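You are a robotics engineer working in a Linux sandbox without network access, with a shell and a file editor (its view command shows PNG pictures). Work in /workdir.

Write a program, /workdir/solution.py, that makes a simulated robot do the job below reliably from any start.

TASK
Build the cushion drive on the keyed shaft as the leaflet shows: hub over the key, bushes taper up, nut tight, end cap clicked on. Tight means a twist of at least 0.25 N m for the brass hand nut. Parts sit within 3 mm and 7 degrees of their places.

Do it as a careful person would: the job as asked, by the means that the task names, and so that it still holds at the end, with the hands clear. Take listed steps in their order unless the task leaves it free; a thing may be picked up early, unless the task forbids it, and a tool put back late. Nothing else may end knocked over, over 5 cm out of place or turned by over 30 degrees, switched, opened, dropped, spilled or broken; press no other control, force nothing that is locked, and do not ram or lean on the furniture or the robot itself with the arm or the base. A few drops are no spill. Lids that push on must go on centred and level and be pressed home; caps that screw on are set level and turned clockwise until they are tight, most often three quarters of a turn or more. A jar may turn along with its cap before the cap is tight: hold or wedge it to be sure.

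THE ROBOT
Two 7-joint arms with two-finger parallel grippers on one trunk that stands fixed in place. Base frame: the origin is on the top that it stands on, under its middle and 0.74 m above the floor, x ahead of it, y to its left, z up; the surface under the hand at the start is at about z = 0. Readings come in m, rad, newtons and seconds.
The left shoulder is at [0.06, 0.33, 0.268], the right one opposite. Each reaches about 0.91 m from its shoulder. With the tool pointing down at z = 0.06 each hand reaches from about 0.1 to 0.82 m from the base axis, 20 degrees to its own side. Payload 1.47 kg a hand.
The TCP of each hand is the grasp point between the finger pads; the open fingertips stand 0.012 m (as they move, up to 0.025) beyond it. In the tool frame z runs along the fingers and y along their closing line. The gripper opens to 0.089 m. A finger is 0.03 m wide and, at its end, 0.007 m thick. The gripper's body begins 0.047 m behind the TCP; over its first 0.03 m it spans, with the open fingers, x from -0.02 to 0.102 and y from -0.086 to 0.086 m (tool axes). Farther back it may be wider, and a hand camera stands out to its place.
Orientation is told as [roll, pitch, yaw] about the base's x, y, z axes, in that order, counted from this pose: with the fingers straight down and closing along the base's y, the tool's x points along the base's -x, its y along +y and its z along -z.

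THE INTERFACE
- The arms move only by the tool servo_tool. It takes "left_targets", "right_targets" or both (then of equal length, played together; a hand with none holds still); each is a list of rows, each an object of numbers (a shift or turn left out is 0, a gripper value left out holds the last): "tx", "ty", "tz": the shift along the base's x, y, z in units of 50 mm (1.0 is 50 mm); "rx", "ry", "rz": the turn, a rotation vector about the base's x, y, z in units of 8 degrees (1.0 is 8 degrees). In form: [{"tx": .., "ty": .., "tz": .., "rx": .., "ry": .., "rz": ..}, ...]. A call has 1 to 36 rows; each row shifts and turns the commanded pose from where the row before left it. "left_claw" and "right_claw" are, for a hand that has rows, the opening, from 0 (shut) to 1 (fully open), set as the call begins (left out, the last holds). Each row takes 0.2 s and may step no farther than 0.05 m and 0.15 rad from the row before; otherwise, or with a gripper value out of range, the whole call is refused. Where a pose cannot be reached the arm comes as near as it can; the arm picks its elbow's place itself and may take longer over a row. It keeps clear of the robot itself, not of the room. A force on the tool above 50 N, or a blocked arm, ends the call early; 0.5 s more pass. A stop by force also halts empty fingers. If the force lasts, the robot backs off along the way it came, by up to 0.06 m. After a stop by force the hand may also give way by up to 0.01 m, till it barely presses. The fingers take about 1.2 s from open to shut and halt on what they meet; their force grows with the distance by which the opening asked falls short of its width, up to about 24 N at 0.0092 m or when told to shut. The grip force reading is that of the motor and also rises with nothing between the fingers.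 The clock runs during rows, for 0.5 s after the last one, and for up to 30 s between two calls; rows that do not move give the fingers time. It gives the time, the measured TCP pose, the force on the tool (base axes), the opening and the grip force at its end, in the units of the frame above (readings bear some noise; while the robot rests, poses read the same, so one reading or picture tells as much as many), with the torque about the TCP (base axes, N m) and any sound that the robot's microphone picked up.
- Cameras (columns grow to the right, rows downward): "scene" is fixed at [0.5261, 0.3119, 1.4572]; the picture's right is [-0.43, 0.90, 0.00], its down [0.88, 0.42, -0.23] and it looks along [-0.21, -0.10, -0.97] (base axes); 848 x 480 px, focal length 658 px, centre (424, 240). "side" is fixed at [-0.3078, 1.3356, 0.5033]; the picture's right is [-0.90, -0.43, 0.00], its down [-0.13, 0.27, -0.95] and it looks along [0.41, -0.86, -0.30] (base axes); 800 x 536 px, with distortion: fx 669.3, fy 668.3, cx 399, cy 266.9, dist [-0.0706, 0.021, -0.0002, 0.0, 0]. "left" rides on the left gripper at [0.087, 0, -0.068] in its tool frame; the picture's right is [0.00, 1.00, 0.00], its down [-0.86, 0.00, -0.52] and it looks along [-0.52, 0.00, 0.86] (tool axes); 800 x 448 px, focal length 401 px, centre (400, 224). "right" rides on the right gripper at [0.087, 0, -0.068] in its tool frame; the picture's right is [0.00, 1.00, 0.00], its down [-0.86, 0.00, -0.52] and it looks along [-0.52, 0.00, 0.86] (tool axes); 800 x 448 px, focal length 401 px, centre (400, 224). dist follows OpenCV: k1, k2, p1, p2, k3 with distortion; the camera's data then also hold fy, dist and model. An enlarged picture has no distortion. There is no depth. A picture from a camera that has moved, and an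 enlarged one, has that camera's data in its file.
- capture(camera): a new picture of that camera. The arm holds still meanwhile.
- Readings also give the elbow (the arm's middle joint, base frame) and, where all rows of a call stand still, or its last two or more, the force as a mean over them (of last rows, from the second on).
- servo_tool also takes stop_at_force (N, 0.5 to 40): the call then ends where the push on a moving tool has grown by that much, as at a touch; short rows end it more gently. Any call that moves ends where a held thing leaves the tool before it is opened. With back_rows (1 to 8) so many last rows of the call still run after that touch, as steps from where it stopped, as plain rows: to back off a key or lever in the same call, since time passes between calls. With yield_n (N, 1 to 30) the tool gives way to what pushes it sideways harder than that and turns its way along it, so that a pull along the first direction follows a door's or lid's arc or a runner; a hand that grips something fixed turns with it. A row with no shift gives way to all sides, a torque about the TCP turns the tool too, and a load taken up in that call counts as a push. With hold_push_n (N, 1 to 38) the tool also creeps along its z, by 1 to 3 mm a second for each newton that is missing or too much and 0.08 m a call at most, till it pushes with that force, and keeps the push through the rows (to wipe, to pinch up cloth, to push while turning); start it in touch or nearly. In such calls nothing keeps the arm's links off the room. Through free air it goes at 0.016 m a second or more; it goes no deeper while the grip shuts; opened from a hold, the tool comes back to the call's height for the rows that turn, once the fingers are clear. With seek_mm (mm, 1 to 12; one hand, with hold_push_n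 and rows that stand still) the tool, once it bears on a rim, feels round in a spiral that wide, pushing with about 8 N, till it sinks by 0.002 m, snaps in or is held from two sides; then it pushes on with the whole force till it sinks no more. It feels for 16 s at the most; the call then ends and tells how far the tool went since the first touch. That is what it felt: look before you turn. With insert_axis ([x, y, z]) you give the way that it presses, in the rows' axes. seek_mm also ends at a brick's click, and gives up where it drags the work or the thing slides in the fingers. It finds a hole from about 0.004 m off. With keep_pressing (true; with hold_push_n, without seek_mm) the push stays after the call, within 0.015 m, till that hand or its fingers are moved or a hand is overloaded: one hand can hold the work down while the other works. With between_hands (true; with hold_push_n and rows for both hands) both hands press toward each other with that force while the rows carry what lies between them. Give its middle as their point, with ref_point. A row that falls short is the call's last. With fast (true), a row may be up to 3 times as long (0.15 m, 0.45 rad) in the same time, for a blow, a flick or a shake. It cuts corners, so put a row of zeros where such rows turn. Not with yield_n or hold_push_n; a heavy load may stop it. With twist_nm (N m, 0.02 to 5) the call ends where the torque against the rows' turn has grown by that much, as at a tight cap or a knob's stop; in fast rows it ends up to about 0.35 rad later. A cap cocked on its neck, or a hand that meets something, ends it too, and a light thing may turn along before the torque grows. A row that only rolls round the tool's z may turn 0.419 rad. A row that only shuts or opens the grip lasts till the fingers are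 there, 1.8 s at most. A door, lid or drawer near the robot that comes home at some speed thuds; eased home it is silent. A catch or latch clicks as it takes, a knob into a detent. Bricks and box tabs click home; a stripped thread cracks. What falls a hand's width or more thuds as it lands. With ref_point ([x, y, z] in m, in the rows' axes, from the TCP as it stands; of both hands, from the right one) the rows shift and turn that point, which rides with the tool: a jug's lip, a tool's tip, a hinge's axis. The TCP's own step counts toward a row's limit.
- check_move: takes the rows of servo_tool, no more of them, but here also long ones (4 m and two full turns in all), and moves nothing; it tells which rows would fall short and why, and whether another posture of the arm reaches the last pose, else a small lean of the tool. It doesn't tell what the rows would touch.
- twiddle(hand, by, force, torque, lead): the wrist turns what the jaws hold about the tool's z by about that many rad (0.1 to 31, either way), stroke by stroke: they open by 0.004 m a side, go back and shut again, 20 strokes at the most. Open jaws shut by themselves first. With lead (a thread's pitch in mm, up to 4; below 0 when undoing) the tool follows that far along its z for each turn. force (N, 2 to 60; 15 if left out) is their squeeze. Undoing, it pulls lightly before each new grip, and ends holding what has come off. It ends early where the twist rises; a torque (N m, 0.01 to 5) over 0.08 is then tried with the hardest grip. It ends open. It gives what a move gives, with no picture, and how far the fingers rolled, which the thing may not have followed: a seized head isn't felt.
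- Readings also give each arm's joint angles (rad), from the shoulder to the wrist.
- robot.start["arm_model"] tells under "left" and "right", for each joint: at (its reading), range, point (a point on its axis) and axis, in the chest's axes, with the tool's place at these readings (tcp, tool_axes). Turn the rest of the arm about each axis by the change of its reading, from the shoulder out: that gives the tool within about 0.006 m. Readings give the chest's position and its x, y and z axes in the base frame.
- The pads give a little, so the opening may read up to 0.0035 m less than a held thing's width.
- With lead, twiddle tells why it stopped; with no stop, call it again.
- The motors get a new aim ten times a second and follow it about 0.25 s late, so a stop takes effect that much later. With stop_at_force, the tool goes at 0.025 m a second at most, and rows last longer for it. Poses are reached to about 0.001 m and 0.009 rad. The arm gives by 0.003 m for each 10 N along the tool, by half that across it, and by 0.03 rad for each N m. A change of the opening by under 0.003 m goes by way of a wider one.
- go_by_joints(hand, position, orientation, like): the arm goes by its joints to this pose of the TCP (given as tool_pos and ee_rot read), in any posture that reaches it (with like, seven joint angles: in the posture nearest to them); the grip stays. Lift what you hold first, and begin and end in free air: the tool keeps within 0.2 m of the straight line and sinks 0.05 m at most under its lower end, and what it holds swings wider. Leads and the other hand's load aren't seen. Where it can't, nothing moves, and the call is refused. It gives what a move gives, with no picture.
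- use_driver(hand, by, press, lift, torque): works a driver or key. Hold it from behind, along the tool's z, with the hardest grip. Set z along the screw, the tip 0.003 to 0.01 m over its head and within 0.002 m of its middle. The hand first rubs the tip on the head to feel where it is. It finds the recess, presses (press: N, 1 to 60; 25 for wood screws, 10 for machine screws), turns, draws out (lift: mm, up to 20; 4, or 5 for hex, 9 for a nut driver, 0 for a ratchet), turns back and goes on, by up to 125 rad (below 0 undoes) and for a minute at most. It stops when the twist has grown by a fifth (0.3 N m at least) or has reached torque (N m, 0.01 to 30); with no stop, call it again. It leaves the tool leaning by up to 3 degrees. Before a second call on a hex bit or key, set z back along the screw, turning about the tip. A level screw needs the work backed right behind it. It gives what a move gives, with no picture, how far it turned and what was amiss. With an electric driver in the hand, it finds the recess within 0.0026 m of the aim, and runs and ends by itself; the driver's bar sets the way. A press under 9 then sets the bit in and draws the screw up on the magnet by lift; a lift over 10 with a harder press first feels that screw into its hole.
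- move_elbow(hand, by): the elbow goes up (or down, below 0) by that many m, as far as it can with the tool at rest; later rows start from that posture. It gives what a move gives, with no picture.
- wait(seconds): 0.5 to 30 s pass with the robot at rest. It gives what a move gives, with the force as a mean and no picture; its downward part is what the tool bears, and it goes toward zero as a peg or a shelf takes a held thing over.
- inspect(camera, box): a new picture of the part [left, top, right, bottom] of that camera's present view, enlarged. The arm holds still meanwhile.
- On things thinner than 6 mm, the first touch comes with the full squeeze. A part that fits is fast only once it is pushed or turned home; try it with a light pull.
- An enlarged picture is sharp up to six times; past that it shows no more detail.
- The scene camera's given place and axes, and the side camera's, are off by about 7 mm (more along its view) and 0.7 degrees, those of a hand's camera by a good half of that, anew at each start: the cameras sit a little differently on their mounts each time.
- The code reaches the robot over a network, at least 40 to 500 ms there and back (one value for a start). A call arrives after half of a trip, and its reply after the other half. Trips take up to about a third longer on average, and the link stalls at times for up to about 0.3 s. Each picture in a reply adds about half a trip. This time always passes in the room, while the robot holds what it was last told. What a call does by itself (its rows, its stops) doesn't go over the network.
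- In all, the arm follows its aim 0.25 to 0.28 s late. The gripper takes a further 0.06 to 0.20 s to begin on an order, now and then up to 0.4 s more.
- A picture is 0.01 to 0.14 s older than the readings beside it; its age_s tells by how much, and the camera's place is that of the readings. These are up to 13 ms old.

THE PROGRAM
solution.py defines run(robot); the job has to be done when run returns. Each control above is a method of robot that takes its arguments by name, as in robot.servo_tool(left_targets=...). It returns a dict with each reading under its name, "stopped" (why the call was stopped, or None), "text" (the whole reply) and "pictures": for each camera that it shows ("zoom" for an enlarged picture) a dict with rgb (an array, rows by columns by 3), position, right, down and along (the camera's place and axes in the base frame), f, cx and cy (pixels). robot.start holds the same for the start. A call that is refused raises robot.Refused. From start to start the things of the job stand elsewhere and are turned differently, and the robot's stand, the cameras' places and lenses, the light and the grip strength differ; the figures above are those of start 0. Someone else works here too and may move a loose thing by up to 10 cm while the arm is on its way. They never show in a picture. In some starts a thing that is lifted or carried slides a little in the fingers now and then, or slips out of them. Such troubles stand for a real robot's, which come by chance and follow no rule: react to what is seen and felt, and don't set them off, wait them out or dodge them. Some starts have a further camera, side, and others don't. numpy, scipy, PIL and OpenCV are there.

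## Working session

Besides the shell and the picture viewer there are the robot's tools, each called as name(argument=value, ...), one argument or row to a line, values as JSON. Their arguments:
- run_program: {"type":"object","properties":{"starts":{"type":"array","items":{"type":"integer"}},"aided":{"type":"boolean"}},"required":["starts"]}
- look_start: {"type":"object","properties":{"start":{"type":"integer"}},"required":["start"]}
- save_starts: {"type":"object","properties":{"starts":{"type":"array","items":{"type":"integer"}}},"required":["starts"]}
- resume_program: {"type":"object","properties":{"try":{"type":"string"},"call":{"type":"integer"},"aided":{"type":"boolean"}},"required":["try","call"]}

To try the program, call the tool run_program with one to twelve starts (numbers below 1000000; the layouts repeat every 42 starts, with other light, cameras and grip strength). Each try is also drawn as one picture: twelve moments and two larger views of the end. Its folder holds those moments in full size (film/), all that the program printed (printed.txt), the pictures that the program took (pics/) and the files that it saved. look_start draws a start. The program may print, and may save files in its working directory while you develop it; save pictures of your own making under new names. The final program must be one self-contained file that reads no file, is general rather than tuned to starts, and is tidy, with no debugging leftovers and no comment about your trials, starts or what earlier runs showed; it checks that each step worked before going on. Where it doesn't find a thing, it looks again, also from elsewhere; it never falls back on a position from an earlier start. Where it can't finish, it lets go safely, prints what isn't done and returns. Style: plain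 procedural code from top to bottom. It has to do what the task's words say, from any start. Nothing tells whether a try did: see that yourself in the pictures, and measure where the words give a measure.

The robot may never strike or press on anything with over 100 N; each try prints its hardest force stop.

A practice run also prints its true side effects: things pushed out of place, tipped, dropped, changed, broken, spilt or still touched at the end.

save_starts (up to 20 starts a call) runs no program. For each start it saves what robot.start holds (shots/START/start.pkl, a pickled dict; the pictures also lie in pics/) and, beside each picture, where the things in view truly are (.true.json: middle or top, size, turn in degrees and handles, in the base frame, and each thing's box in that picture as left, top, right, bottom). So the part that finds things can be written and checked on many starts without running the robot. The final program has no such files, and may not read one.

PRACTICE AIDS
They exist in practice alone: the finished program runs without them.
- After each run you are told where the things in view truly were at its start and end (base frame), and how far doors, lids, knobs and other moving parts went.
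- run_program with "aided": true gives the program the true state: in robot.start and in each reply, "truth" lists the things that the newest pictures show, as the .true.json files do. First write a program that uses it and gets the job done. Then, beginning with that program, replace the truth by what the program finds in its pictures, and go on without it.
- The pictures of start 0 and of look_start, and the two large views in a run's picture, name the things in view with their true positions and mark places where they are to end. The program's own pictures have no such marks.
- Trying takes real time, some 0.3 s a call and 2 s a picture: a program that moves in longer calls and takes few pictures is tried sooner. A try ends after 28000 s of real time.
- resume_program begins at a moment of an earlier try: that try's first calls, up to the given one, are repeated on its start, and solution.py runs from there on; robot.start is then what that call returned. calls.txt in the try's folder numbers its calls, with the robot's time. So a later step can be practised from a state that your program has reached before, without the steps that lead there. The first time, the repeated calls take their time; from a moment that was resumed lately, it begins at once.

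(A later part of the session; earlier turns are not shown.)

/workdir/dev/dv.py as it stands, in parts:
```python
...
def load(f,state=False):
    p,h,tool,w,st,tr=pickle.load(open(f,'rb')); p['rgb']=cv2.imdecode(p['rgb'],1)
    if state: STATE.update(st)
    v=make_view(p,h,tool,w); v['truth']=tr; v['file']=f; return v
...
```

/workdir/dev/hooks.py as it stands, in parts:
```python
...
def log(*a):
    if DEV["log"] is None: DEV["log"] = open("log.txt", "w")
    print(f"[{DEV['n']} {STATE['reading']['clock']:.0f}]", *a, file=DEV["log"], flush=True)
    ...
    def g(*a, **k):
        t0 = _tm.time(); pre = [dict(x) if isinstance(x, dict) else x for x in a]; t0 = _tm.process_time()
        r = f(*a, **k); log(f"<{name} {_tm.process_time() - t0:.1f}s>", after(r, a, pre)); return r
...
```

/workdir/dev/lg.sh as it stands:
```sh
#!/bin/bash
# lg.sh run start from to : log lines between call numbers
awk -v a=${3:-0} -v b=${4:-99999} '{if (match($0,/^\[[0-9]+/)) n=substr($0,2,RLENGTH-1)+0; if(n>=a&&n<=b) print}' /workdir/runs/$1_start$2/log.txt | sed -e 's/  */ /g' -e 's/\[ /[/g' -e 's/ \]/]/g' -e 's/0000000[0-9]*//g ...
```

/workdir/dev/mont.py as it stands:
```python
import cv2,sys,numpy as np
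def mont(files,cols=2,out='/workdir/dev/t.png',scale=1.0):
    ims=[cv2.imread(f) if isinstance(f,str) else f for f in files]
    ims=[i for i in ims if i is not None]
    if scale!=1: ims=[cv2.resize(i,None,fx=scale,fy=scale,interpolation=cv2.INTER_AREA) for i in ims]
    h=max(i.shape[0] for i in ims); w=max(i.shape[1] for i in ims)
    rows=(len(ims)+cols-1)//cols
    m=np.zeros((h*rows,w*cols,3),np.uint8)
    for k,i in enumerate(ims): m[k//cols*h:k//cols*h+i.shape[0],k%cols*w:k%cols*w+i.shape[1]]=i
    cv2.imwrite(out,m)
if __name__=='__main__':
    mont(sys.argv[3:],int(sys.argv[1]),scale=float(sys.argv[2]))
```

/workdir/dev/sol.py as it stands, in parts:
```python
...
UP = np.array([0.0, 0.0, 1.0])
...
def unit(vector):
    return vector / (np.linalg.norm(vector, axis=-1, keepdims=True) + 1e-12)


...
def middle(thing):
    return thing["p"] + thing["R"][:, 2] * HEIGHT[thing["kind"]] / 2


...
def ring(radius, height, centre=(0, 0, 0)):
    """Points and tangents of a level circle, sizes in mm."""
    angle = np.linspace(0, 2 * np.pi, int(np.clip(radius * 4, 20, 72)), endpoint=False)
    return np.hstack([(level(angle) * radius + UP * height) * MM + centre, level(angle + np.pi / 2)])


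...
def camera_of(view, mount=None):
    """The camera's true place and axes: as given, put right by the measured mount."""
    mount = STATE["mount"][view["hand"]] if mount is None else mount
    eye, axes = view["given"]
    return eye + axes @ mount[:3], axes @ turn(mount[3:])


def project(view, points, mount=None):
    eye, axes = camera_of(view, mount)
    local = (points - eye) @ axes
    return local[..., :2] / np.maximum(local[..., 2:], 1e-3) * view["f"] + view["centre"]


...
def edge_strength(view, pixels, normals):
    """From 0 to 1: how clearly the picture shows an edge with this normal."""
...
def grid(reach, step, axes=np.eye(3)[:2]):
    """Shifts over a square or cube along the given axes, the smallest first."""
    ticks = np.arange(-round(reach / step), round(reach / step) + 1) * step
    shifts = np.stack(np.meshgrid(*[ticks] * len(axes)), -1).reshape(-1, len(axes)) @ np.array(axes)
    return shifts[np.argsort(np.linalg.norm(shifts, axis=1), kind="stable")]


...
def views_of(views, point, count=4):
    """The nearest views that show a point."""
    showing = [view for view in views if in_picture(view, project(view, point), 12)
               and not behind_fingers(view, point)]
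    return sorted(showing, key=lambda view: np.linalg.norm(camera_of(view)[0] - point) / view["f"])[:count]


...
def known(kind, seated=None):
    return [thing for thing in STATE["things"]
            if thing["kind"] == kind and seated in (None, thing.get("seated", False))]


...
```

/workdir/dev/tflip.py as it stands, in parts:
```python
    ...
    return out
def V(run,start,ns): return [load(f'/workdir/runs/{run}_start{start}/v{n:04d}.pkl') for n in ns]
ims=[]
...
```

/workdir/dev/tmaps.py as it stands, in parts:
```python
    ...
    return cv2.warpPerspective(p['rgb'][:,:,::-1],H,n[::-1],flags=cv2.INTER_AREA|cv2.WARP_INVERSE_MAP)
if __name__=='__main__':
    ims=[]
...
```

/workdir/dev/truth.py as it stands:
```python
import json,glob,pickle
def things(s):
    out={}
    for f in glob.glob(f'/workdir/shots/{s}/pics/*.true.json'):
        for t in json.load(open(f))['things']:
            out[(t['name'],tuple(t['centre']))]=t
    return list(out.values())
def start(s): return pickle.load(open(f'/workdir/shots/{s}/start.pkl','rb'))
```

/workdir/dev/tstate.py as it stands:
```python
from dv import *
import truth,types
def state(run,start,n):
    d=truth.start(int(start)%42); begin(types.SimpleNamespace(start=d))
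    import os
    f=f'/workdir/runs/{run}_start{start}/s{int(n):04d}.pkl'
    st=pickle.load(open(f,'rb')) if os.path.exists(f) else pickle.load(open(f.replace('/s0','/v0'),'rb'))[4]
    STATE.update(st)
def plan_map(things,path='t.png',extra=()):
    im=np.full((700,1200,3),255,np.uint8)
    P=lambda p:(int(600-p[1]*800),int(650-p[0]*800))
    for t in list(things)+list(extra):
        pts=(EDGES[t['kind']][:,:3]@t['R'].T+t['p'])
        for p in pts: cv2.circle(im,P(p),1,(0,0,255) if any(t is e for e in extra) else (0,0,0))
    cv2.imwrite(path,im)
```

View /workdir/dev/t.png

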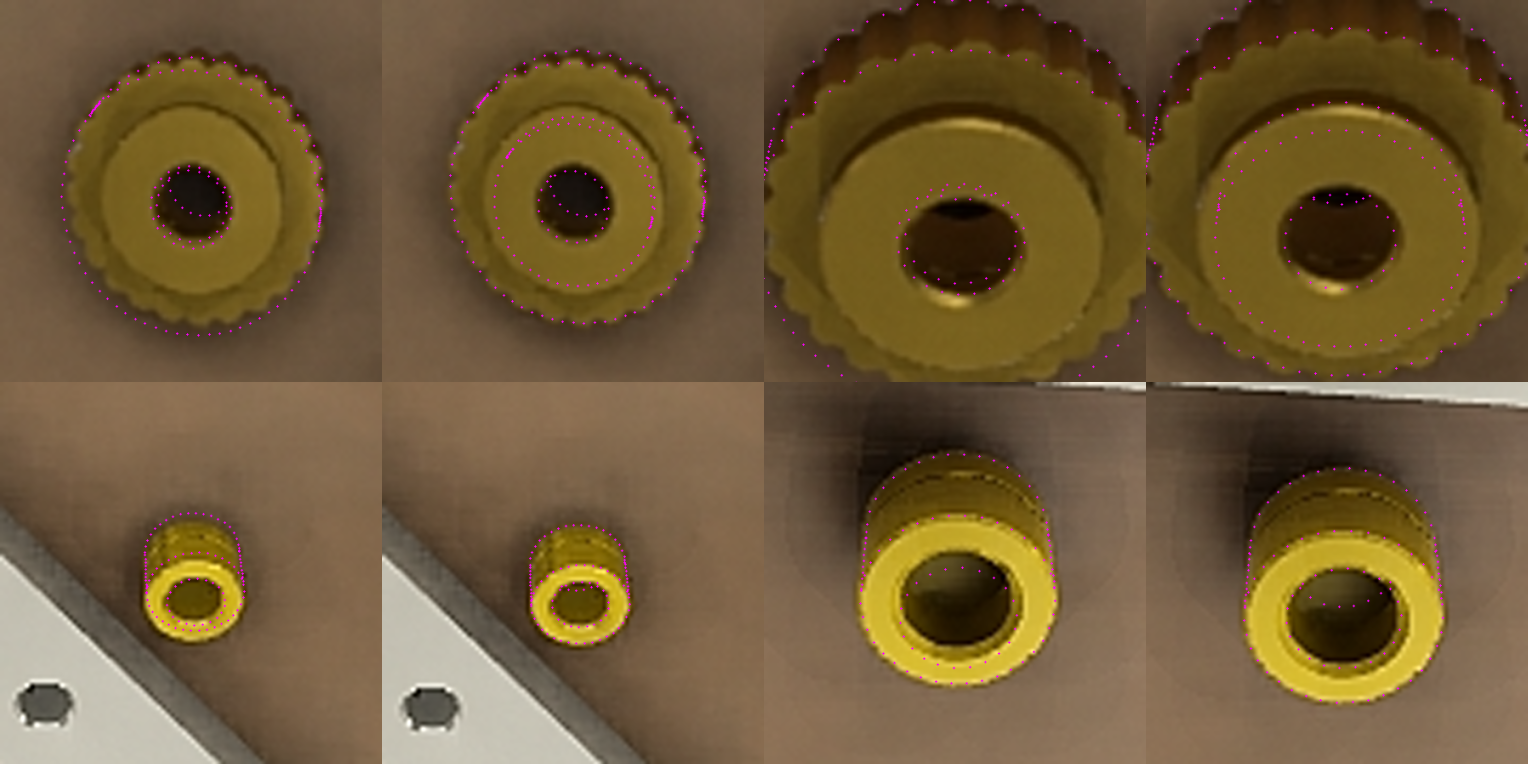

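```bash
cd /workdir/dev; cat > tnutdim.py <<'E'
from tstate import *
def V(run,start,ns): return [load(f'/workdir/runs/{run}_start{start}/v{n:04d}.pkl') for n in ns]
state('027',92,559); vs=V('027',92,(549,552,555,559))
c=np.array([.4261,.2512,0])
def score(c,r,z,vs):
    s=[]
    for v in vs:
        e=ring(r,z,c); px=project(v,e[:,:3]); al=unit(project(v,e[:,:3]+e[:,3:]*1e-4)-px); s.append(edge_strength(v,px,al[:,::-1]*[1,-1]).mean())
    return np.mean(s)
# centre by bore
best=max(((score(c+d,r,z,vs),tuple(d),r,z) for d in grid(.001,.00025) for r in np.arange(5,7,.2) for z in np.arange(16,20,.5)))
print(best); c=c+best[1]
rs=np.arange(4,21,.2); zs=np.arange(0,21,.4)
M=np.array([[score(c,r,z,vs) for r in rs] for z in zs])
pk=(M==ndimage.maximum_filter(M,5))&(M>.25)
for i,j in zip(*np.nonzero(pk)): print(round(rs[j],1),round(zs[i],1),round(M[i,j],2))
ims=[]
for v in V('027',92,(549,552,555,559,568,534)):
    p=c+UP*.01
    if '568' in v['file']: p=np.array([.3,.252,.15])
    if '534' in v['file']: p=np.array([.4043,.2828,.01])
    q=project(v,p).astype(int); h=int(.026*v['f']/np.linalg.norm(camera_of(v)[0]-p))+4
    ims.append(cv2.resize(cv2.getRectSubPix(v['rgb'][:,:,::-1].copy(),(2*h,2*h),tuple(map(float,q))),(500,500),interpolation=cv2.INTER_CUBIC))
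mont(ims,3,scale=1)
E
python3 tnutdim.py
```

```text
(np.float64(0.8328014856824708), (np.float64(0.0), np.float64(-0.00025), np.float64(0.0)), np.float64(5.6000000000000005), np.float64(16.0))
15.2 0.0 0.31
10.0 0.4 0.29
5.4 1.2 0.34
8.0 3.2 0.29
4.4 4.0 0.35
4.0 5.2 0.35
11.6 6.4 0.36
9.8 6.8 0.3
19.8 11.6 0.69
14.6 14.0 0.44
5.6 16.0 0.83
13.4 16.0 0.54
16.4 20.8 0.41
```

View /workdir/dev/t.png

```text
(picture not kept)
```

```bash
cd /workdir/dev; ls ../runs | tr '\n' ' '; du -sh ../runs; df -h /workdir | tail -1; grep -l "tilt 180" ../runs/0[12]*/log.txt; grep -h "tilt 1[78][0-9]" ../runs/0[12]*/log.txt | cut -c1-200 | head -30
```

```text
004_start0 005_start0 006_start0 007_start0 008_start0 008_start11 008_start12 008_start19 008_start2 008_start20 009_start0 009_start11 009_start19 009_start2 009_start20 009_start31 010_start0 010_start19 010_start2 011_start0 011_start2 012_start0 012_start2 013_start19 013_start2 013_start34 013_start5 014_start5 015_start0 015_start5 016_start5 017_start42 017_start49 017_start53 017_start62 017_start68 017_start73 018_start53 019_start68 020_start44 020_start49 020_start53 020_start54 020_start57 020_start63 020_start64 020_start70 020_start73 020_start77 020_start79 020_start80 021_start43 021_start44 021_start45 021_start49 021_start63 021_start70 021_start77 022_start44 023_start44 024_start63 025_start70 026_start43 027_start88 027_start90 027_start92 027_start93 027_start94 027_start97 027_start98 3.2G	../runs
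/dev/vda        252G  5.0G   77G   7% /
[277 648] <sightings_on_things 9.2s> ['pin [411.4 256.2  24. ] tilt 85.6 hd 92 yaw 89.3 m 0.26None', 'pin [417.4   7.8  49.7] tilt 175.2 hd -147 yaw -180.0 m 0.26None', 'pin [412.2 162.2  24.6] tilt 9
[310 513] <sightings_on_things 15.4s> ['bush [312.4 -81.1  38.4] tilt 10.5 hd 32 yaw -0.4 m 0.53None', 'bush [313.5 -81.8  56.5] tilt 175.8 hd 139 yaw -179.9 m 0.42None']
[379 647] <sightings_on_things 16.1s> ['bush [263.3 -51.6  34. ] tilt 9.3 hd -135 yaw -0.6 m 0.34None', 'bush [268.2 -58.4  38.6] tilt 170.0 hd 88 yaw 179.9 m 0.33None', 'bush [251.5 -42.8  59.2] tilt
[334 573] <sightings_on_things 18.4s> ['bush [319.4  27.7  37.8] tilt 12.3 hd -168 yaw -0.3 m 0.63None', 'bush [317.4  25.7  57.5] tilt 172.5 hd 52 yaw 179.9 m 0.54None']
[544 873] <sightings_on_things 13.4s> ['spacer [334.1  10.9  57.8] tilt 19.6 hd -98 yaw -0.5 m 0.55None', 'spacer [322.5  -0.9  32. ] tilt 170.3 hd 137 yaw -179.8 m 0.48None', 'spacer [333.2   4.8  75
```

```bash
cd /workdir/dev; cat > tdim2.py <<'E'
from tstate import *
import os
def ringscore(c,r,z,vs):
    s=[]
    for v in vs:
        e=ring(r,z,c); px=project(v,e[:,:3]); al=unit(project(v,e[:,:3]+e[:,3:]*1e-4)-px); s.append(edge_strength(v,px,al[:,::-1]*[1,-1]).mean())
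    return np.mean(s)
def survey_views(run,start):
    d=f'/workdir/runs/{run}_start{start}'; n=int(sorted(glob.glob(d+'/s*.pkl'))[0][-8:-4]); state(run,start,n)
    return [load(f) for f in sorted(glob.glob(d+'/v*.pkl')) if int(f[-8:-4])<=n]
if __name__=='__main__':
  for run,start in (('027',88),('027',90),('027',92),('027',93),('027',98),('020',44)):
    A=survey_views(run,start)
    for kind,rr in (('nut',5.8),('cap',9.5)):
        t=known(kind)[0]; vs=views_of(A,t['p'],6); c=t['p']*[1,1,0]
        b=max(((ringscore(c+d,r,z,vs)+(ringscore(c+d,19.8,z,vs) if kind=='nut' else 0),tuple(d),r,z) for d in grid(.001,.0005) for r in (rr-.4,rr,rr+.4) for z in np.arange(12,20,.5)))
        c=c+b[1]; rs=np.arange(3,21,.2); zs=np.arange(0,21,.4)
        M=np.array([[ringscore(c,r,z,vs) for r in rs] for z in zs]); pk=(M==ndimage.maximum_filter(M,5))&(M>.35)
        print(start,kind,len(vs),[(float(round(rs[j],1)),float(round(zs[i],1)),float(round(M[i,j],2))) for i,j in zip(*np.nonzero(pk))])
E
python3 tdim2.py
```

```text
88 nut 6 [(19.4, 4.0, 0.35), (5.6, 16.4, 0.74), (19.6, 16.8, 0.66)]
88 cap 6 [(10.2, 3.2, 0.44), (9.4, 13.2, 0.82)]
90 nut 6 [(20.8, 7.6, 0.37), (5.6, 15.6, 0.82), (19.6, 16.4, 0.69)]
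90 cap 4 [(10.4, 2.0, 0.48), (9.2, 13.6, 0.77), (7.2, 18.0, 0.55)]
92 nut 6 [(5.4, 16.4, 0.79), (19.8, 17.2, 0.67)]
92 cap 6 [(9.4, 14.0, 0.83)]
93 nut 6 [(18.6, 3.2, 0.36), (20.4, 6.4, 0.37), (4.6, 16.0, 0.77), (19.8, 16.4, 0.7)]
93 cap 4 [(10.2, 2.0, 0.52), (9.4, 13.2, 0.84)]
98 nut 6 [(20.4, 6.0, 0.41), (5.2, 16.0, 0.84), (19.8, 16.4, 0.75)]
98 cap 6 [(9.4, 13.6, 0.85)]Traceback (most recent call last):
  File "/workdir/dev/tdim2.py", line 13, in <module>
    A=survey_views(run,start)
  File "/workdir/dev/tdim2.py", line 9, in survey_views
    d=f'/workdir/runs/{run}_start{start}'; n=int(sorted(glob.glob(d+'/s*.pkl'))[0][-8:-4]); state(run,start,n)
                                                 ~~~~~~~~~~~~~~~~~~~~~~~~~~~~~~^^^
IndexError: list index out of range
```

```bash
cd /workdir/dev; for s in 88 90 93 94 98; do awk '/CHECKPOINT nut/{p=1} p' ../runs/027_start$s/log.txt | grep -E "<insert|measure_height|<measure_held|check_seated" | cut -c1-150| head -12; echo; done; cat > tcapdim.py <<'E'
from tdim2 import *
def V(run,start,ns): return [load(f'/workdir/runs/{run}_start{start}/v{n:04d}.pkl') for n in ns]
state('027',90,617); vs=V('027',90,(610,613,617)); c=np.array([.3688,.2693,0])
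b=max(((ringscore(c+d,r,z,vs),tuple(d),r,z) for d in grid(.001,.00025) for r in (9.2,9.5) for z in np.arange(12,20,.5))); print(b); c=c+b[1]
rs=np.arange(3,21,.2); zs=np.arange(0,21,.4)
M=np.array([[ringscore(c,r,z,vs) for r in rs] for z in zs]); pk=(M==ndimage.maximum_filter(M,5))&(M>.25)
print([(float(round(rs[j],1)),float(round(zs[i],1)),float(round(M[i,j],2))) for i,j in zip(*np.nonzero(pk))])
def crop(v,p,r=.016):
    q=project(v,p); h=int(r*v['f']/np.linalg.norm(camera_of(v)[0]-p))+4
    return cv2.resize(cv2.getRectSubPix(v['rgb'][:,:,::-1].copy(),(2*h,2*h),tuple(map(float,q))),(380,380),interpolation=cv2.INTER_CUBIC)
ims=[crop(v,c+UP*.008) for v in vs]+[crop(V('027',90,[669])[0],np.array([.3187,.1423,.031]))]
for s in (88,93):
    import re
    L=open(f'/workdir/runs/027_start{s}/log.txt').read()
    for tag in ('inspect_part','measure_held'):
        n=int(re.findall(r'\[(\d+) \d+\] <%s.* cap '%tag,L)[0]); v=load(f'/workdir/runs/027_start{s}/v{n:04d}.pkl',True); ims.append(crop(v,middle(known('cap')[0])))
mont(ims,4,scale=1)
E
python3 tcapdim.py
```

```text
[489 870] <measure_held 0.3s> True shift(tool) [ 0.9  -0.26  0.  ] turn [-0.  0. -0.] nut [ 298.9 -252.   142.3] tilt 0.3 hd 157 yaw 64.0 m 0.48 None
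[495 879] <insert 0.0s> True off seat [-0.6 -0.   0.2]
[499 884] <check_seated 0.1s> True nut [ 300.2 -250.6  107. ] tilt 0.0 hd -165 yaw -0.0 m 0.70 None
[503 890] <measure_height 0.1s> nut 107.2
[513 972] <measure_height 0.1s> nut 102.4
[523 1060] <measure_height 0.1s> nut 97.6
[537 1081] <measure_held 0.2s> True shift(tool) [-0.38  0.39 -0.  ] turn [-0.  0.  0.] cap [ 301.1 -250.   143.7] tilt 0.4 hd -158 yaw -34.0 m 0.37 No
[541 1086] <insert 0.0s> True off seat [-0.6  0.6  0.6]
[545 1090] <check_seated 0.1s> True cap [ 299.7 -250.5  120. ] tilt 0.0 hd 172 yaw 0.0 m 0.64 None
[549 1096] <measure_height 0.1s> cap 122.0

[541 855] <measure_held 0.2s> True shift(tool) [ 0.92 -0.17  0.  ] turn [ 0.  0. -0.] nut [300.4  -0.9 141.7] tilt 0.2 hd 120 yaw 27.1 m 0.48 None
[546 862] <insert 0.0s> True off seat [-1.   0.2  0.4]
[550 866] <check_seated 0.2s> True nut [299.1   0.1 107. ] tilt 0.0 hd 153 yaw -0.0 m 0.67 None
[554 871] <measure_height 0.1s> nut 106.0
[562 949] <measure_height 0.1s> nut 102.2
[570 1026] <measure_height 0.1s> nut 97.8
[585 1057] <measure_height 0.1s> nut 96.6
[625 1124] <measure_held 0.2s> True shift(tool) [-1.67  0.36 -0.  ] turn [-0.  0. -0.] cap [298.2   1.3 141.9] tilt 0.2 hd 135 yaw -48.9 m 0.36 None
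[632 1163] <insert 0.0s> False off seat [-0.4  1.1  7.8]
[636 1169] <measure_held 0.2s> False shift(tool) [ 3.07 -0.03 -3.24] turn [0.  1.3 0. ] cap [300.8   0.  142.4] tilt 1.1 hd 151 yaw -47.9 m 0.44 None
[639 1174] <measure_held 0.2s> True shift(tool) [-0.15  0.18 -0.  ] turn [ 0. -0. -0.] cap [298.6   1.4 139.9] tilt 0.1 hd -154 yaw -48.0 m 0.52 None
[646 1213] <insert 0.0s> False off seat [-1.8 -0.2 11.2]

[519 824] <measure_held 0.2s> True shift(tool) [0.68 0.02 0.  ] turn [ 0.   0.  -0.1] nut [ 359.8 -239.    27.4] tilt 0.2 hd -36 yaw 4.7 m 0.54 None
[524 830] <insert 0.0s> True off seat [-0.1  0.8 -0.4]
[541 855] <measure_held 0.3s> True shift(tool) [ 0.87 -0.17  0.  ] turn [-0.  0.  0.] nut [300.9  -1.4 141.6] tilt 0.2 hd -75 yaw 43.2 m 0.48 None
[546 861] <insert 0.0s> True off seat [ 0.  -0.7  0.6]
[550 865] <check_seated 0.1s> True nut [300.2   0.4 107. ] tilt 0.0 hd -32 yaw -0.0 m 0.76 None
[554 871] <measure_height 0.1s> nut 106.8
[562 948] <measure_height 0.1s> nut 102.4
[571 1025] <measure_height 0.1s> nut 97.6
[581 1055] <measure_height 0.1s> nut 97.6
[597 1076] <measure_held 0.2s> True shift(tool) [ 0.16 -0.    0.  ] turn [0. 0. 0.] cap [300.8  -0.  140.8] tilt 0.4 hd 83 yaw 21.3 m 0.39 None
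[602 1081] <insert 0.0s> True off seat [-0.   0.3  1. ]
[606 1085] <check_seated 0.2s> True cap [299.9   0.8 120. ] tilt 0.0 hd 134 yaw -0.0 m 0.64 None

[587 951] <measure_held 0.2s> True shift(tool) [ 0.82 -0.11  0.  ] turn [ 0.  0. -0.] nut [ 317.5 -177.1  143. ] tilt 0.2 hd -30 yaw 44.3 m 0.48 None
[592 956] <insert 0.0s> True off seat [-0.1 -1.5  0.7]
[596 960] <check_seated 0.1s> True nut [ 318.5 -176.7  107. ] tilt 0.0 hd -69 yaw -0.0 m 0.70 None
[602 972] <measure_height 0.2s> nut 106.4
[610 1048] <measure_height 0.1s> nut 101.2
[618 1126] <measure_height 0.1s> nut 97.0
[630 1152] <measure_height 0.1s> nut 97.2
[647 1180] <measure_held 0.2s> True shift(tool) [-0.1  -0.11 -0.  ] turn [-0.  0. -0.] cap [ 320.3 -176.1  142.6] tilt 0.5 hd -147 yaw -24.6 m 0.44 No
[650 1183] <insert 0.0s> True off seat [-0.6 -0.1  1. ]
[654 1187] <check_seated 0.1s> True cap [ 318.  -175.8  120. ] tilt 0.0 hd -94 yaw 0.0 m 0.67 None
[660 1196] <measure_height 0.2s> cap 121.6

[485 787] <measure_held 0.2s> True shift(tool) [ 0.32 -0.25  0.  ] turn [-0.  0.  0.] nut [300.1  47.3 142.8] tilt 0.4 hd -142 yaw 49.9 m 0.52 None
[490 794] <insert 0.0s> True off seat [ 0.4 -0.8  0.6]
[494 798] <check_seated 0.2s> True nut [300.   50.3 107. ] tilt 0.0 hd -38 yaw -0.0 m 0.75 None
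[498 804] <measure_height 0.1s> nut 107.2
[508 883] <measure_height 0.1s> nut 102.6
[518 964] <measure_height 0.1s> nut 98.0
[535 998] <measure_height 0.1s> nut 97.2
[550 1024] <measure_held 0.1s> True shift(tool) [0.37 0.37 0.  ] turn [0. 0. 0.] cap [299.3  51.1 143.1] tilt 0.3 hd 59 yaw -19.1 m 0.45 None
[555 1030] <insert 0.0s> True off seat [0.5 0.2 0.7]
[559 1034] <check_seated 0.1s> True cap [300.6  50.9 120. ] tilt 0.0 hd 162 yaw 0.0 m 0.70 None
[563 1040] <measure_height 0.1s> cap 121.8

(np.float64(0.8499726407792867), (np.float64(0.00025), np.float64(-0.00025), np.float64(0.0)), 9.5, np.float64(17.0))
[(10.4, 8.0, 0.6), (10.4, 11.2, 0.57), (7.6, 12.8, 0.65), (5.4, 16.4, 0.85), (9.4, 16.8, 0.85), (7.6, 20.8, 0.71)]
```

View /workdir/dev/t.png

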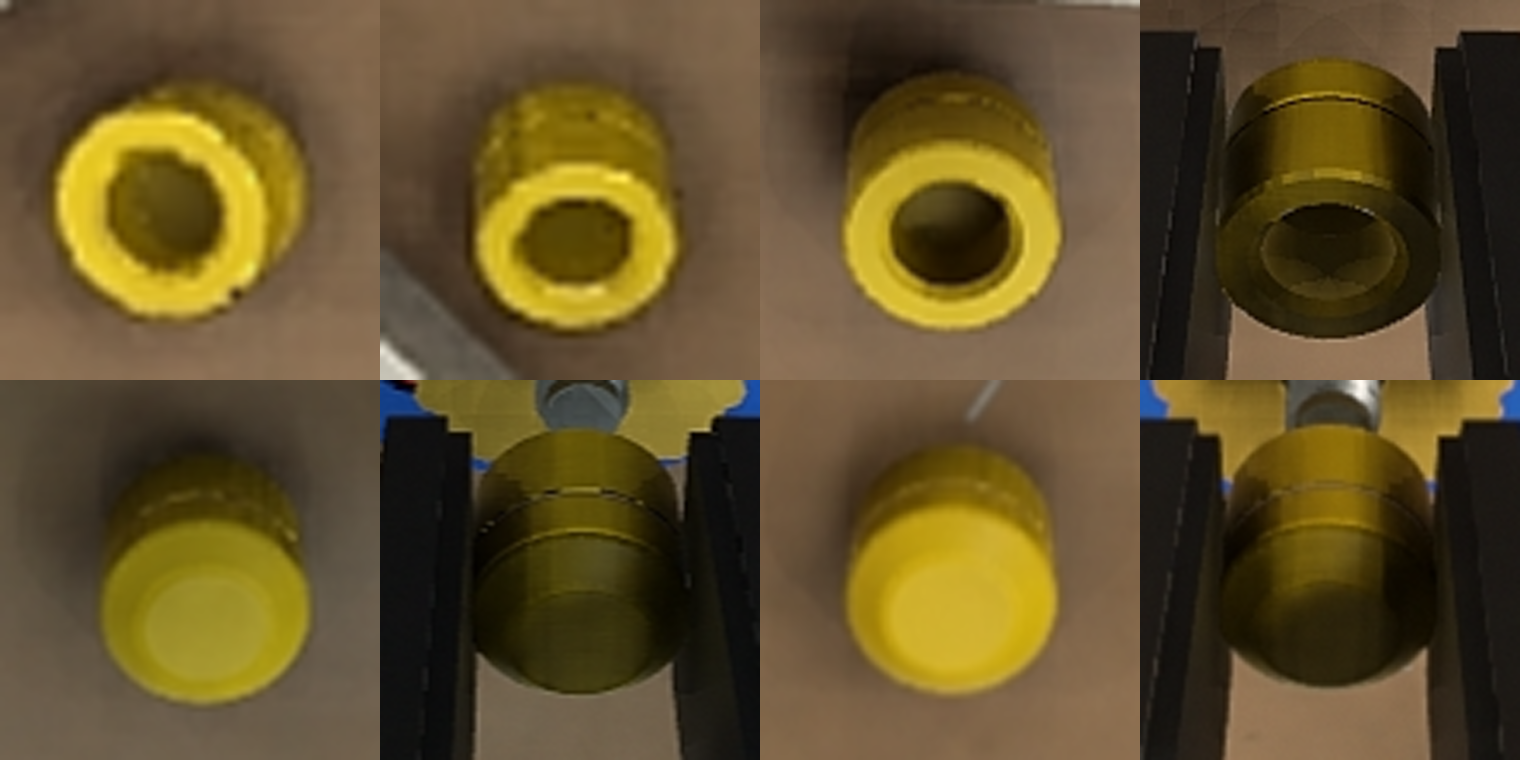

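```bash
cd /workdir/dev; cat tstart.py truth.py; python3 - <<'E'
import truth,numpy as np
for s in range(42):
    d=truth.start(s); T=truth.things(s) if hasattr(truth,'things') else None
    if s==0: print(d.keys(), type(T)); break
E
```

```text
from tstate import *
import sol
for s in map(int,sys.argv[1:]) if len(sys.argv)>1 else range(42):
    d=truth.start(s); begin(types.SimpleNamespace(start=d)); STATE['mount']['scene']=np.zeros(6); out=[]
    t0=time.process_time()
    for cam in ('left','right','scene'):
        hand=cam if cam!='scene' else 'left'
        v=make_view(d['pictures'][cam],cam,tool_pose(hand),reading(hand,'width'))
        f=find_fixture([v]*(1 if cam!='scene' else 4),'shaft',np.radians(np.arange(-90,90,6)))
        out.append(f"{(f['p'][:2]*1000).round()} {np.degrees(heading(f['R'][:,0])):.0f} m {f['merit']/(1 if cam!='scene' else 4):.2f}" if f else '-')
    print(s,*[o.ljust(28) for o in out],round(time.process_time()-t0),flush=True)
import json,glob,pickle
def things(s):
    out={}
    for f in glob.glob(f'/workdir/shots/{s}/pics/*.true.json'):
        for t in json.load(open(f))['things']:
            out[(t['name'],tuple(t['centre']))]=t
    return list(out.values())
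def start(s): return pickle.load(open(f'/workdir/shots/{s}/start.pkl','rb'))
dict_keys(['stopped', 'text', 'clock', 'left_tool_pos', 'left_ee_rot', 'left_force', 'left_moment', 'left_width', 'left_gripper_force', 'left_joint angles', 'left_elbow', 'right_tool_pos', 'right_ee_rot', 'right_force', 'right_moment', 'right_width', 'right_gripper_force', 'right_joint angles', 'right_elbow', 'chest position', 'chest axes', 'pictures', 'arm_model']) <class 'list'>
```

```bash
cd /workdir/dev; python3 mont.py 2 0.85 ../shots/10/pics/000_scene.png ../shots/10/pics/000_left.png ../shots/10/pics/000_right.png ../shots/13/pics/000_scene.png; ls ../shots/10/pics ../runs/027_start94/film
```

```text
../runs/027_start94/film:
00_0s.png
01_34s.png
02_59s.png
03_104s.png
04_184s.png
05_266s.png
06_371s.png
07_471s.png
08_648s.png
09_889s.png
10_1041s.png
11_1212s.png

../shots/10/pics:
000_left.json
000_left.png
000_left.true.json
000_right.json
000_right.png
000_right.true.json
000_scene.json
000_scene.png
000_scene.true.json
000_side.json
000_side.png
000_side.true.json
```

View /workdir/dev/t.png

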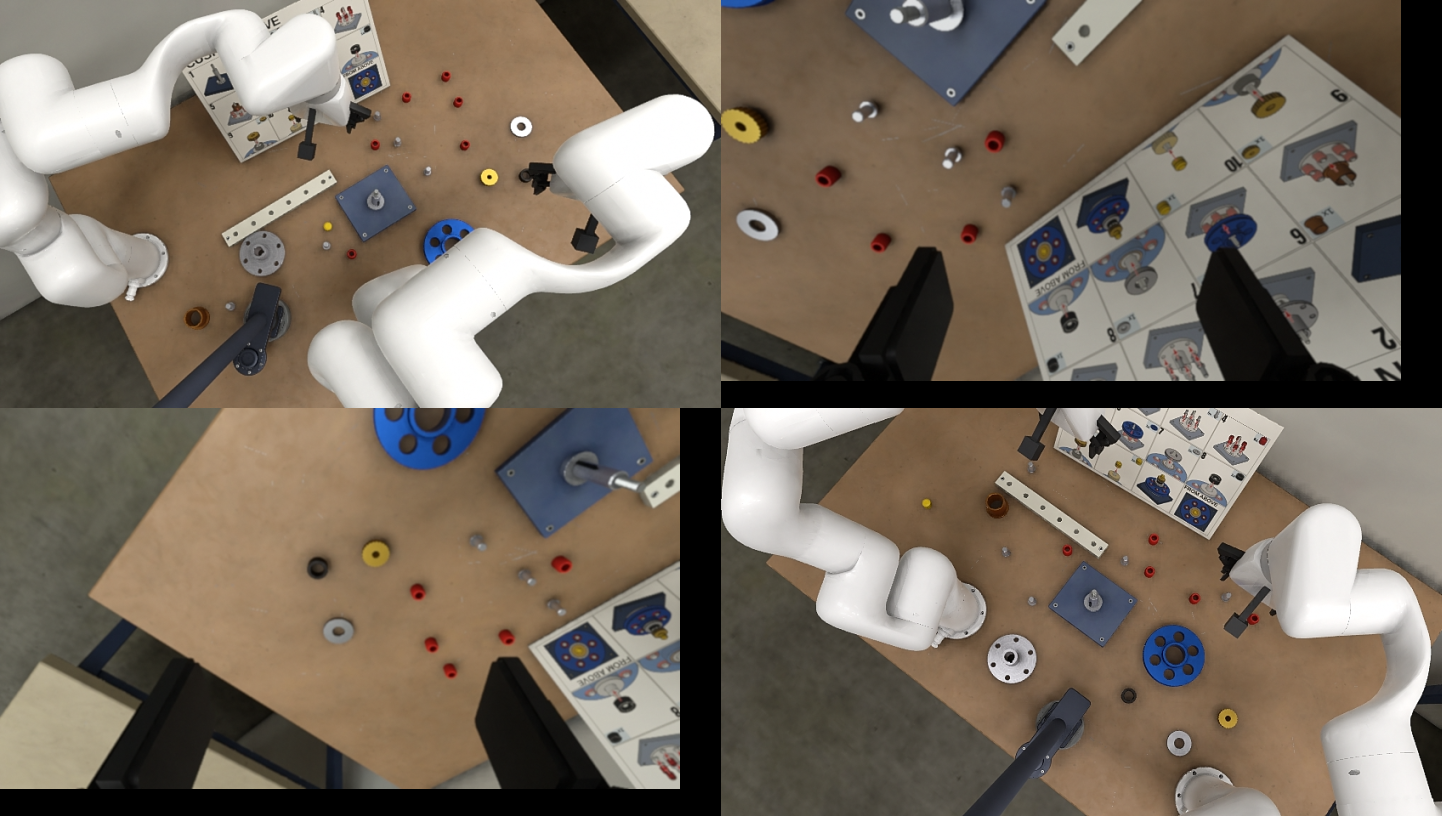

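```bash
cd /workdir/dev; python3 - <<'E'
import truth,numpy as np
print(sorted({t['name'] for s in range(42) for t in truth.things(s)}))
for s in range(42):
    T=truth.things(s); g=lambda k:[t for t in T if k in t['name']]
    sh=g('shaft'); lf=g('leaflet')
    loose=[t for t in T if not any(k in t['name'] for k in ('shaft','leaflet','rack'))]
    if sh and lf:
        a=np.radians(lf[0]['yaw']); u=np.array([np.cos(a),np.sin(a)]); v=np.array([-u[1],u[0]]); c=np.array(sh[0]['centre'][:2]); d=np.array(lf[0]['centre'][:2])-c
        P=np.array([t['centre'][:2] for t in loose])-c
        print(s,c,sh[0]['yaw'],lf[0]['yaw'],np.round([d@u,d@v],3),'parts',np.round([(P@u).min(),(P@u).max(),(P@v).min(),(P@v).max()],2))
    else: print(s,[(t['centre'],t['yaw']) for t in sh+lf])
E
```

```text
['blue pulley', 'bronze bearing sleeve', 'drive pin', 'red rubber bush', 'small steel hub', 'thick steel washer']
0 []
1 []
2 []
3 []
4 []
5 []
6 []
7 []
8 []
9 []
10 []
11 []
12 []
13 []
14 []
15 []
16 []
17 []
18 []
19 []
20 []
21 []
22 []
23 []
24 []
25 []
26 []
27 []
28 []
29 []
30 []
31 []
32 []
33 []
34 []
35 []
36 []
37 []
38 []
39 []
40 []
41 []
```

```bash
cd /workdir/dev; python3 - <<'E'
import glob,re,numpy as np
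seen=set()
for f in sorted(glob.glob('/workdir/runs/02[07]_start*/log.txt')+glob.glob('/workdir/runs/017_start*/log.txt')):
    s=int(f.split('start')[1].split('/')[0]); L=open(f).read()
    if s%42 in seen or '<study_bench' not in L: continue
    seen.add(s%42); L=L[L.index('<study_bench'):]; L=L[:L.index('CHECKPOINT')]
    T=[(m[1],np.array(m[2].split(),float),float(m[3]),float(m[4])) for m in re.finditer(r'(\w+) \[([^\]]*)\] tilt \S+ hd \S+ yaw (\S+) m (\S+)',L)]
    sh=[t for t in T if t[0]=='shaft'][0]; lf=[t for t in T if t[0]=='leaflet']
    a=np.radians((sh[2]+90)%180-90); u=np.array([np.cos(a),np.sin(a),0]); v=np.array([-u[1],u[0],0])
    P=np.array([t[1] for t in T if t[0] not in('shaft','leaflet','rack')])-sh[1]
    print(s%42,sh[1][:2],sh[2],'leaflet',[(round((t[1]-sh[1])@u),round((t[1]-sh[1])@v),t[2],t[3]) for t in lf],'parts',np.round([(P@u).min(),(P@u).max(),(P@v).min(),(P@v).max()]))
E
grep -E "stopped.*(force|N)" ../runs/027_start97/log.txt | grep -v "as much as" | cut -c1-260 | head -5; W=200 ./lg.sh 027 97 440 451
```

```text
0 [300.  149.6] -180.0 leaflet [(255, -26, 2.2, 1.61)] parts [-204.  262. -354.  450.]
7 [299.4 -50.6] 179.9 leaflet [(249, 104, -2.2, 1.62)] parts [-256.  199. -334.  494.]
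11 [300.3 -50.4] -180.0 leaflet [(239, -68, 1.0, 1.6)] parts [-204.  214. -435.  406.]
20 [250.2 100.5] -180.0 leaflet [(254, 49, 1.6, 2.42)] parts [-158.  271. -374.  485.]
26 [ 299.8 -250.2] 179.6 leaflet [(248, -85, -1.8, 1.96)] parts [-196.  232. -380.  390.]
31 [300.4 -49.2] 180.0 leaflet [(249, -72, 3.3, 1.14)] parts [-222.  227. -400.  420.]
12 [299.9 150.6] 180.0 leaflet [(241, -24, -2.2, 1.26)] parts [-165.  241. -358.  460.]
15 [300.1  50.4] 180.0 leaflet [(244, 30, -3.0, 1.76)] parts [-161.  269. -426.  398.]
22 [299.5 -49.6] 180.0 leaflet [(248, -20, -3.2, 1.17)] parts [-200.  246. -408.  370.]
37 [300.3  50.6] -179.9 leaflet [(254, -8, -2.9, 1.85)] parts [-166.  212. -372.  487.]
38 [299.6  49.6] -179.9 leaflet [(240, 48, -0.1, 1.45)] parts [-139.  206. -401.  401.]
4 [ 300.2 -250.8] 179.4 leaflet [(245, 2, 3.3, 1.41)] parts [-243.  178. -373.  372.]
6 [2.996e+02 2.000e-01] -180.0 leaflet [(247, 74, 1.0, 1.4)] parts [-194.  258. -379.  405.]
8 [300.4 250.3] 180.0 leaflet [(244, -42, -3.3, 1.54)] parts [-215.  245. -333.  473.]
9 [3.003e+02 3.000e-01] 180.0 leaflet [(263, -8, -2.2, 1.53)] parts [-197.  209. -356.  441.]
10 [ 318.8 -176.2] -135.0 leaflet [(504, 453, -9.2, 0.19)] parts [-184.  188. -408.  488.]
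13 [250.8 100.6] -180.0 leaflet [(258, 86, 4.3, 2.08)] parts [-202.  250. -374.  442.]
14 [299.9  50.6] 180.0 leaflet [(248, -42, 1.9, 1.75)] parts [-131.  289. -354.  397.]
[447 904]     go_by_joints stopped: stopped (right hand): the force on the tool passed its limit at 50 N (the readings are from after the stop) [('stops so far', '1, the hardest at 50 N')]
[448 910]     servo_tool stopped: stopped in row 27 (right hand): the force on the tool passed its limit at 62 N (the readings are from after the stop) [('stops so far', '2, the hardest at 62 N')]
[449 911]     go_by_joints stopped: stopped (right hand): the force on the tool passed its limit at 50 N (the readings are from after the stop) [('stops so far', '3, the hardest at 62 N')]
[450 913]     servo_tool stopped: stopped in row 5 (right hand): the force on the tool passed its limit at 50 N (the readings are from after the stop) [('stops so far', '4, the hardest at 62 N')]
[451 916]     go_by_joints stopped:  [('stops so far', '4, the hardest at 62 N')]
[441 885] look right
[441 885] <find_again 49.4s> ['pin [437.1 -125.2 0.] tilt 0.0 hd 126 yaw -0.0 m 0.53', 'pin [726.9 -554.2 10.3] tilt 97.0 hd -180 yaw 0.3 m 0.22']
[441 885] CHECKPOINT pin
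[441 885] <choose_plan 1.5s> pin right cost 5.85 open 0.026 lean 57 pick [0.6852 -0.5544 0.028] to drive
[442 897] gbj right [0.626 -0.555 0.21] ok err [0. 0.5 0.2] [-1. 2. -1.] F [0.7 0.2 0.9] w 0.0889 
[443 898] move right [0.626 -0.555 0.066] ok err [1. 1.1 0.8] [-2. -2. -2.] F [-0.2 0.6 0.3] w 0.0258 {'width': 0.026} 
[445 900] look right
[445 900] <inspect_part 0.1s> False pin [726.9 -554.2 10.3] tilt 97.0 hd -180 yaw 0.3 m 0.22 moved [0. 0. 0.] | true off [-273.2 428.3 9.9] tilt 0 yaw 130.0
[446 902] move right [0.627 -0.553 0.21] ok err [-0.3 -0.8 1.1] [0. 0. 0.] F [0.5 -0.1 0.] w 0.0258 
[447 904] go_by_joints stopped: stopped (right hand): the force on the tool passed its limit at 50 N (the readings are from after the stop) [('stops so far', '1, the hardest at 50 N')]
[447 904] gbj right [0.716 -0.551 0.241] SHORT err [3.5 48. 23.2] [222. -618. 420.] F [-1.9 0.7 1.] w 0.0255 
[448 910] servo_tool stopped: stopped in row 27 (right hand): the force on the tool passed its limit at 62 N (the readings are from after the stop) [('stops so far', '2, the hardest at 62 N')]
[448 910] move right [0.716 -0.551 0.241] SHORT err [3.5 51.1 22.1] [213. -636. 365.] F [-0.9 0.5 -0.5] w 0.0258 
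[449 911] go_by_joints stopped: stopped (right hand): the force on the tool passed its limit at 50 N (the readings are from after the stop) [('stops so far', '3, the hardest at 62 N')]
[449 911] gbj right [0.231 0.105 0.221] SHORT err [487.4 -584.2 42.5] [1073. 320. -2603.] F [-0.4 0.3 -0.1] w 0.0258 
[450 913] servo_tool stopped: stopped in row 5 (right hand): the force on the tool passed its limit at 50 N (the readings are from after the stop) [('stops so far', '4, the hardest at 62 N')]
[450 913] move right [0.231 0.105 0.221] SHORT err [487.4 -540.3 39.8] [1047. 315. -2496.] F [-1.3 0.6 -0.2] w 0.0259 
[451 916] go_by_joints stopped: [('stops so far', '4, the hardest at 62 N')]
[451 916] gbj right [0.246 0.09 0.241] ok err [-0.2 0.7 -0.1] [-4. -0. -2.] F [-0.1 0.9 0.4] w 0.0257 
```

```bash
cd /workdir/dev; python3 mont.py 3 0.62 ../shots/28/pics/000_scene.png ../shots/28/pics/000_left.png ../shots/28/pics/000_right.png; python3 - <<'E'
import truth,numpy as np
for s in range(42):
    d=truth.start(s); print(s,d['left_tool_pos'],d['right_tool_pos'],d['left_ee_rot'],end=' | ' if s%2==0 else '\n')
E
```

```text
0 [0.3924, 0.2458, 0.3187] [0.383, -0.0822, 0.4171] [0.0, 0.0, 0.0] | 1 [0.3517, 0.172, 0.4055] [0.37, -0.1288, 0.352] [0.0, 0.0, 0.0]
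2 [0.3155, -0.0556, 0.4145] [0.33, -0.3964, 0.414] [0.0, 0.0, 0.0] | 3 [0.2812, 0.2725, 0.4136] [0.3914, -0.0184, 0.4149] [0.0, 0.0, 0.0]
4 [0.3184, -0.0359, 0.3998] [0.3564, -0.4923, 0.385] [0.0, 0.0, 0.0] | 5 [0.3852, 0.0714, 0.4179] [0.3631, -0.2867, 0.3745] [0.0, 0.0, 0.0]
6 [0.3845, 0.0741, 0.3814] [0.3833, -0.2592, 0.3366] [0.0, 0.0, 0.0] | 7 [0.357, 0.1609, 0.3925] [0.3493, -0.1773, 0.3484] [0.0, 0.0, 0.0]
8 [0.383, 0.4942, 0.3624] [0.3164, 0.0507, 0.3726] [0.0, 0.0, 0.0] | 9 [0.3826, 0.0834, 0.3614] [0.4336, -0.2777, 0.3488] [0.0, 0.0, 0.0]
10 [0.3868, -0.0611, 0.3108] [0.3183, -0.481, 0.411] [0.0, 0.0, 0.0] | 11 [0.3841, 0.076, 0.3434] [0.3478, -0.1797, 0.4157] [0.0, 0.0, 0.0]
12 [0.3748, 0.2716, 0.3186] [0.3901, -0.0351, 0.319] [0.0, 0.0, 0.002] | 13 [0.3874, 0.2536, 0.3835] [0.3709, -0.126, 0.314] [0.0, 0.0, 0.0]
14 [0.3738, 0.1168, 0.3778] [0.3502, -0.1752, 0.3508] [0.0, 0.0, 0.0] | 15 [0.3784, 0.1008, 0.3524] [0.3963, -0.2389, 0.3299] [0.0, 0.0, 0.0]
16 [0.0683, 0.7303, 0.346] [0.3904, 0.0305, 0.3237] [0.0, 0.0, 0.0] | 17 [0.3661, 0.1389, 0.4055] [0.3593, -0.1563, 0.321] [0.0, 0.0, 0.0]
18 [0.3761, 0.1089, 0.3707] [0.3562, -0.1627, 0.3988] [0.0, 0.0, 0.0] | 19 [0.4199, 0.195, 0.3835] [0.3652, -0.1412, 0.4173] [0.0, 0.0, 0.002]
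20 [0.3184, 0.228, 0.4185] [0.3269, -0.3299, 0.3573] [0.0, 0.0, 0.0] | 21 [0.3401, 0.1942, 0.3621] [0.3746, -0.115, 0.4059] [0.0, 0.0, 0.0]
22 [0.4619, 0.0294, 0.3114] [0.3086, -0.2415, 0.4053] [0.0, -0.002, 0.002] | 23 [0.4618, 0.0267, 0.361] [0.4051, -0.5183, 0.4011] [0.0, 0.0, 0.0]
24 [0.0681, 0.7304, 0.3949] [0.3908, 0.0233, 0.3784] [0.0, 0.0, 0.0] | 25 [0.4625, 0.0165, 0.3716] [0.3546, -0.2972, 0.3297] [0.0, 0.0, 0.0]
26 [0.3897, -0.0368, 0.3289] [0.1863, -0.71, 0.4036] [0.0, 0.0, 0.0] | 27 [0.3819, 0.0871, 0.3868] [0.3066, -0.2438, 0.4109] [0.0, 0.0, 0.0]
28 [0.3906, -0.0279, 0.4139] [0.3612, -0.3884, 0.3121] [0.0, 0.0, 0.0] | 29 [0.3456, 0.1838, 0.3735] [0.3701, -0.1282, 0.3873] [0.0, 0.0, 0.0]
30 [0.3496, 0.1765, 0.3883] [0.3549, -0.1651, 0.4122] [0.0, 0.0, 0.0] | 31 [0.3819, 0.0873, 0.3406] [0.4137, -0.276, 0.3964] [0.0, 0.0, 0.0]
32 [0.3828, 0.0826, 0.4167] [0.3554, -0.1643, 0.3521] [0.0, 0.0, 0.0] | 33 [0.3551, 0.1648, 0.3292] [0.4156, -0.204, 0.3118] [0.0, -0.002, 0.0]
34 [0.4009, 0.2306, 0.3169] [0.5496, -0.3299, 0.3169] [0.0, 0.0, 0.0] | 35 [0.3812, 0.0899, 0.4076] [0.3476, -0.1804, 0.3977] [0.0, 0.0, 0.0]
36 [0.3697, 0.2784, 0.3487] [0.4627, -0.0157, 0.3667] [0.0, 0.0, 0.0] | 37 [0.3625, 0.1483, 0.4142] [0.3658, -0.1396, 0.3307] [0.0, 0.0, 0.0]
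38 [0.3675, 0.1349, 0.3274] [0.3479, -0.1792, 0.3612] [0.0, 0.0, 0.0] | 39 [0.1958, 0.7067, 0.3771] [0.4622, 0.0215, 0.3571] [0.0, 0.0, 0.0]
40 [0.338, 0.1974, 0.4139] [0.3794, -0.0966, 0.3675] [0.0, 0.0, 0.0] | 41 [0.3736, 0.1176, 0.362] [0.3775, -0.2673, 0.3402] [0.0, 0.0, 0.002]
```

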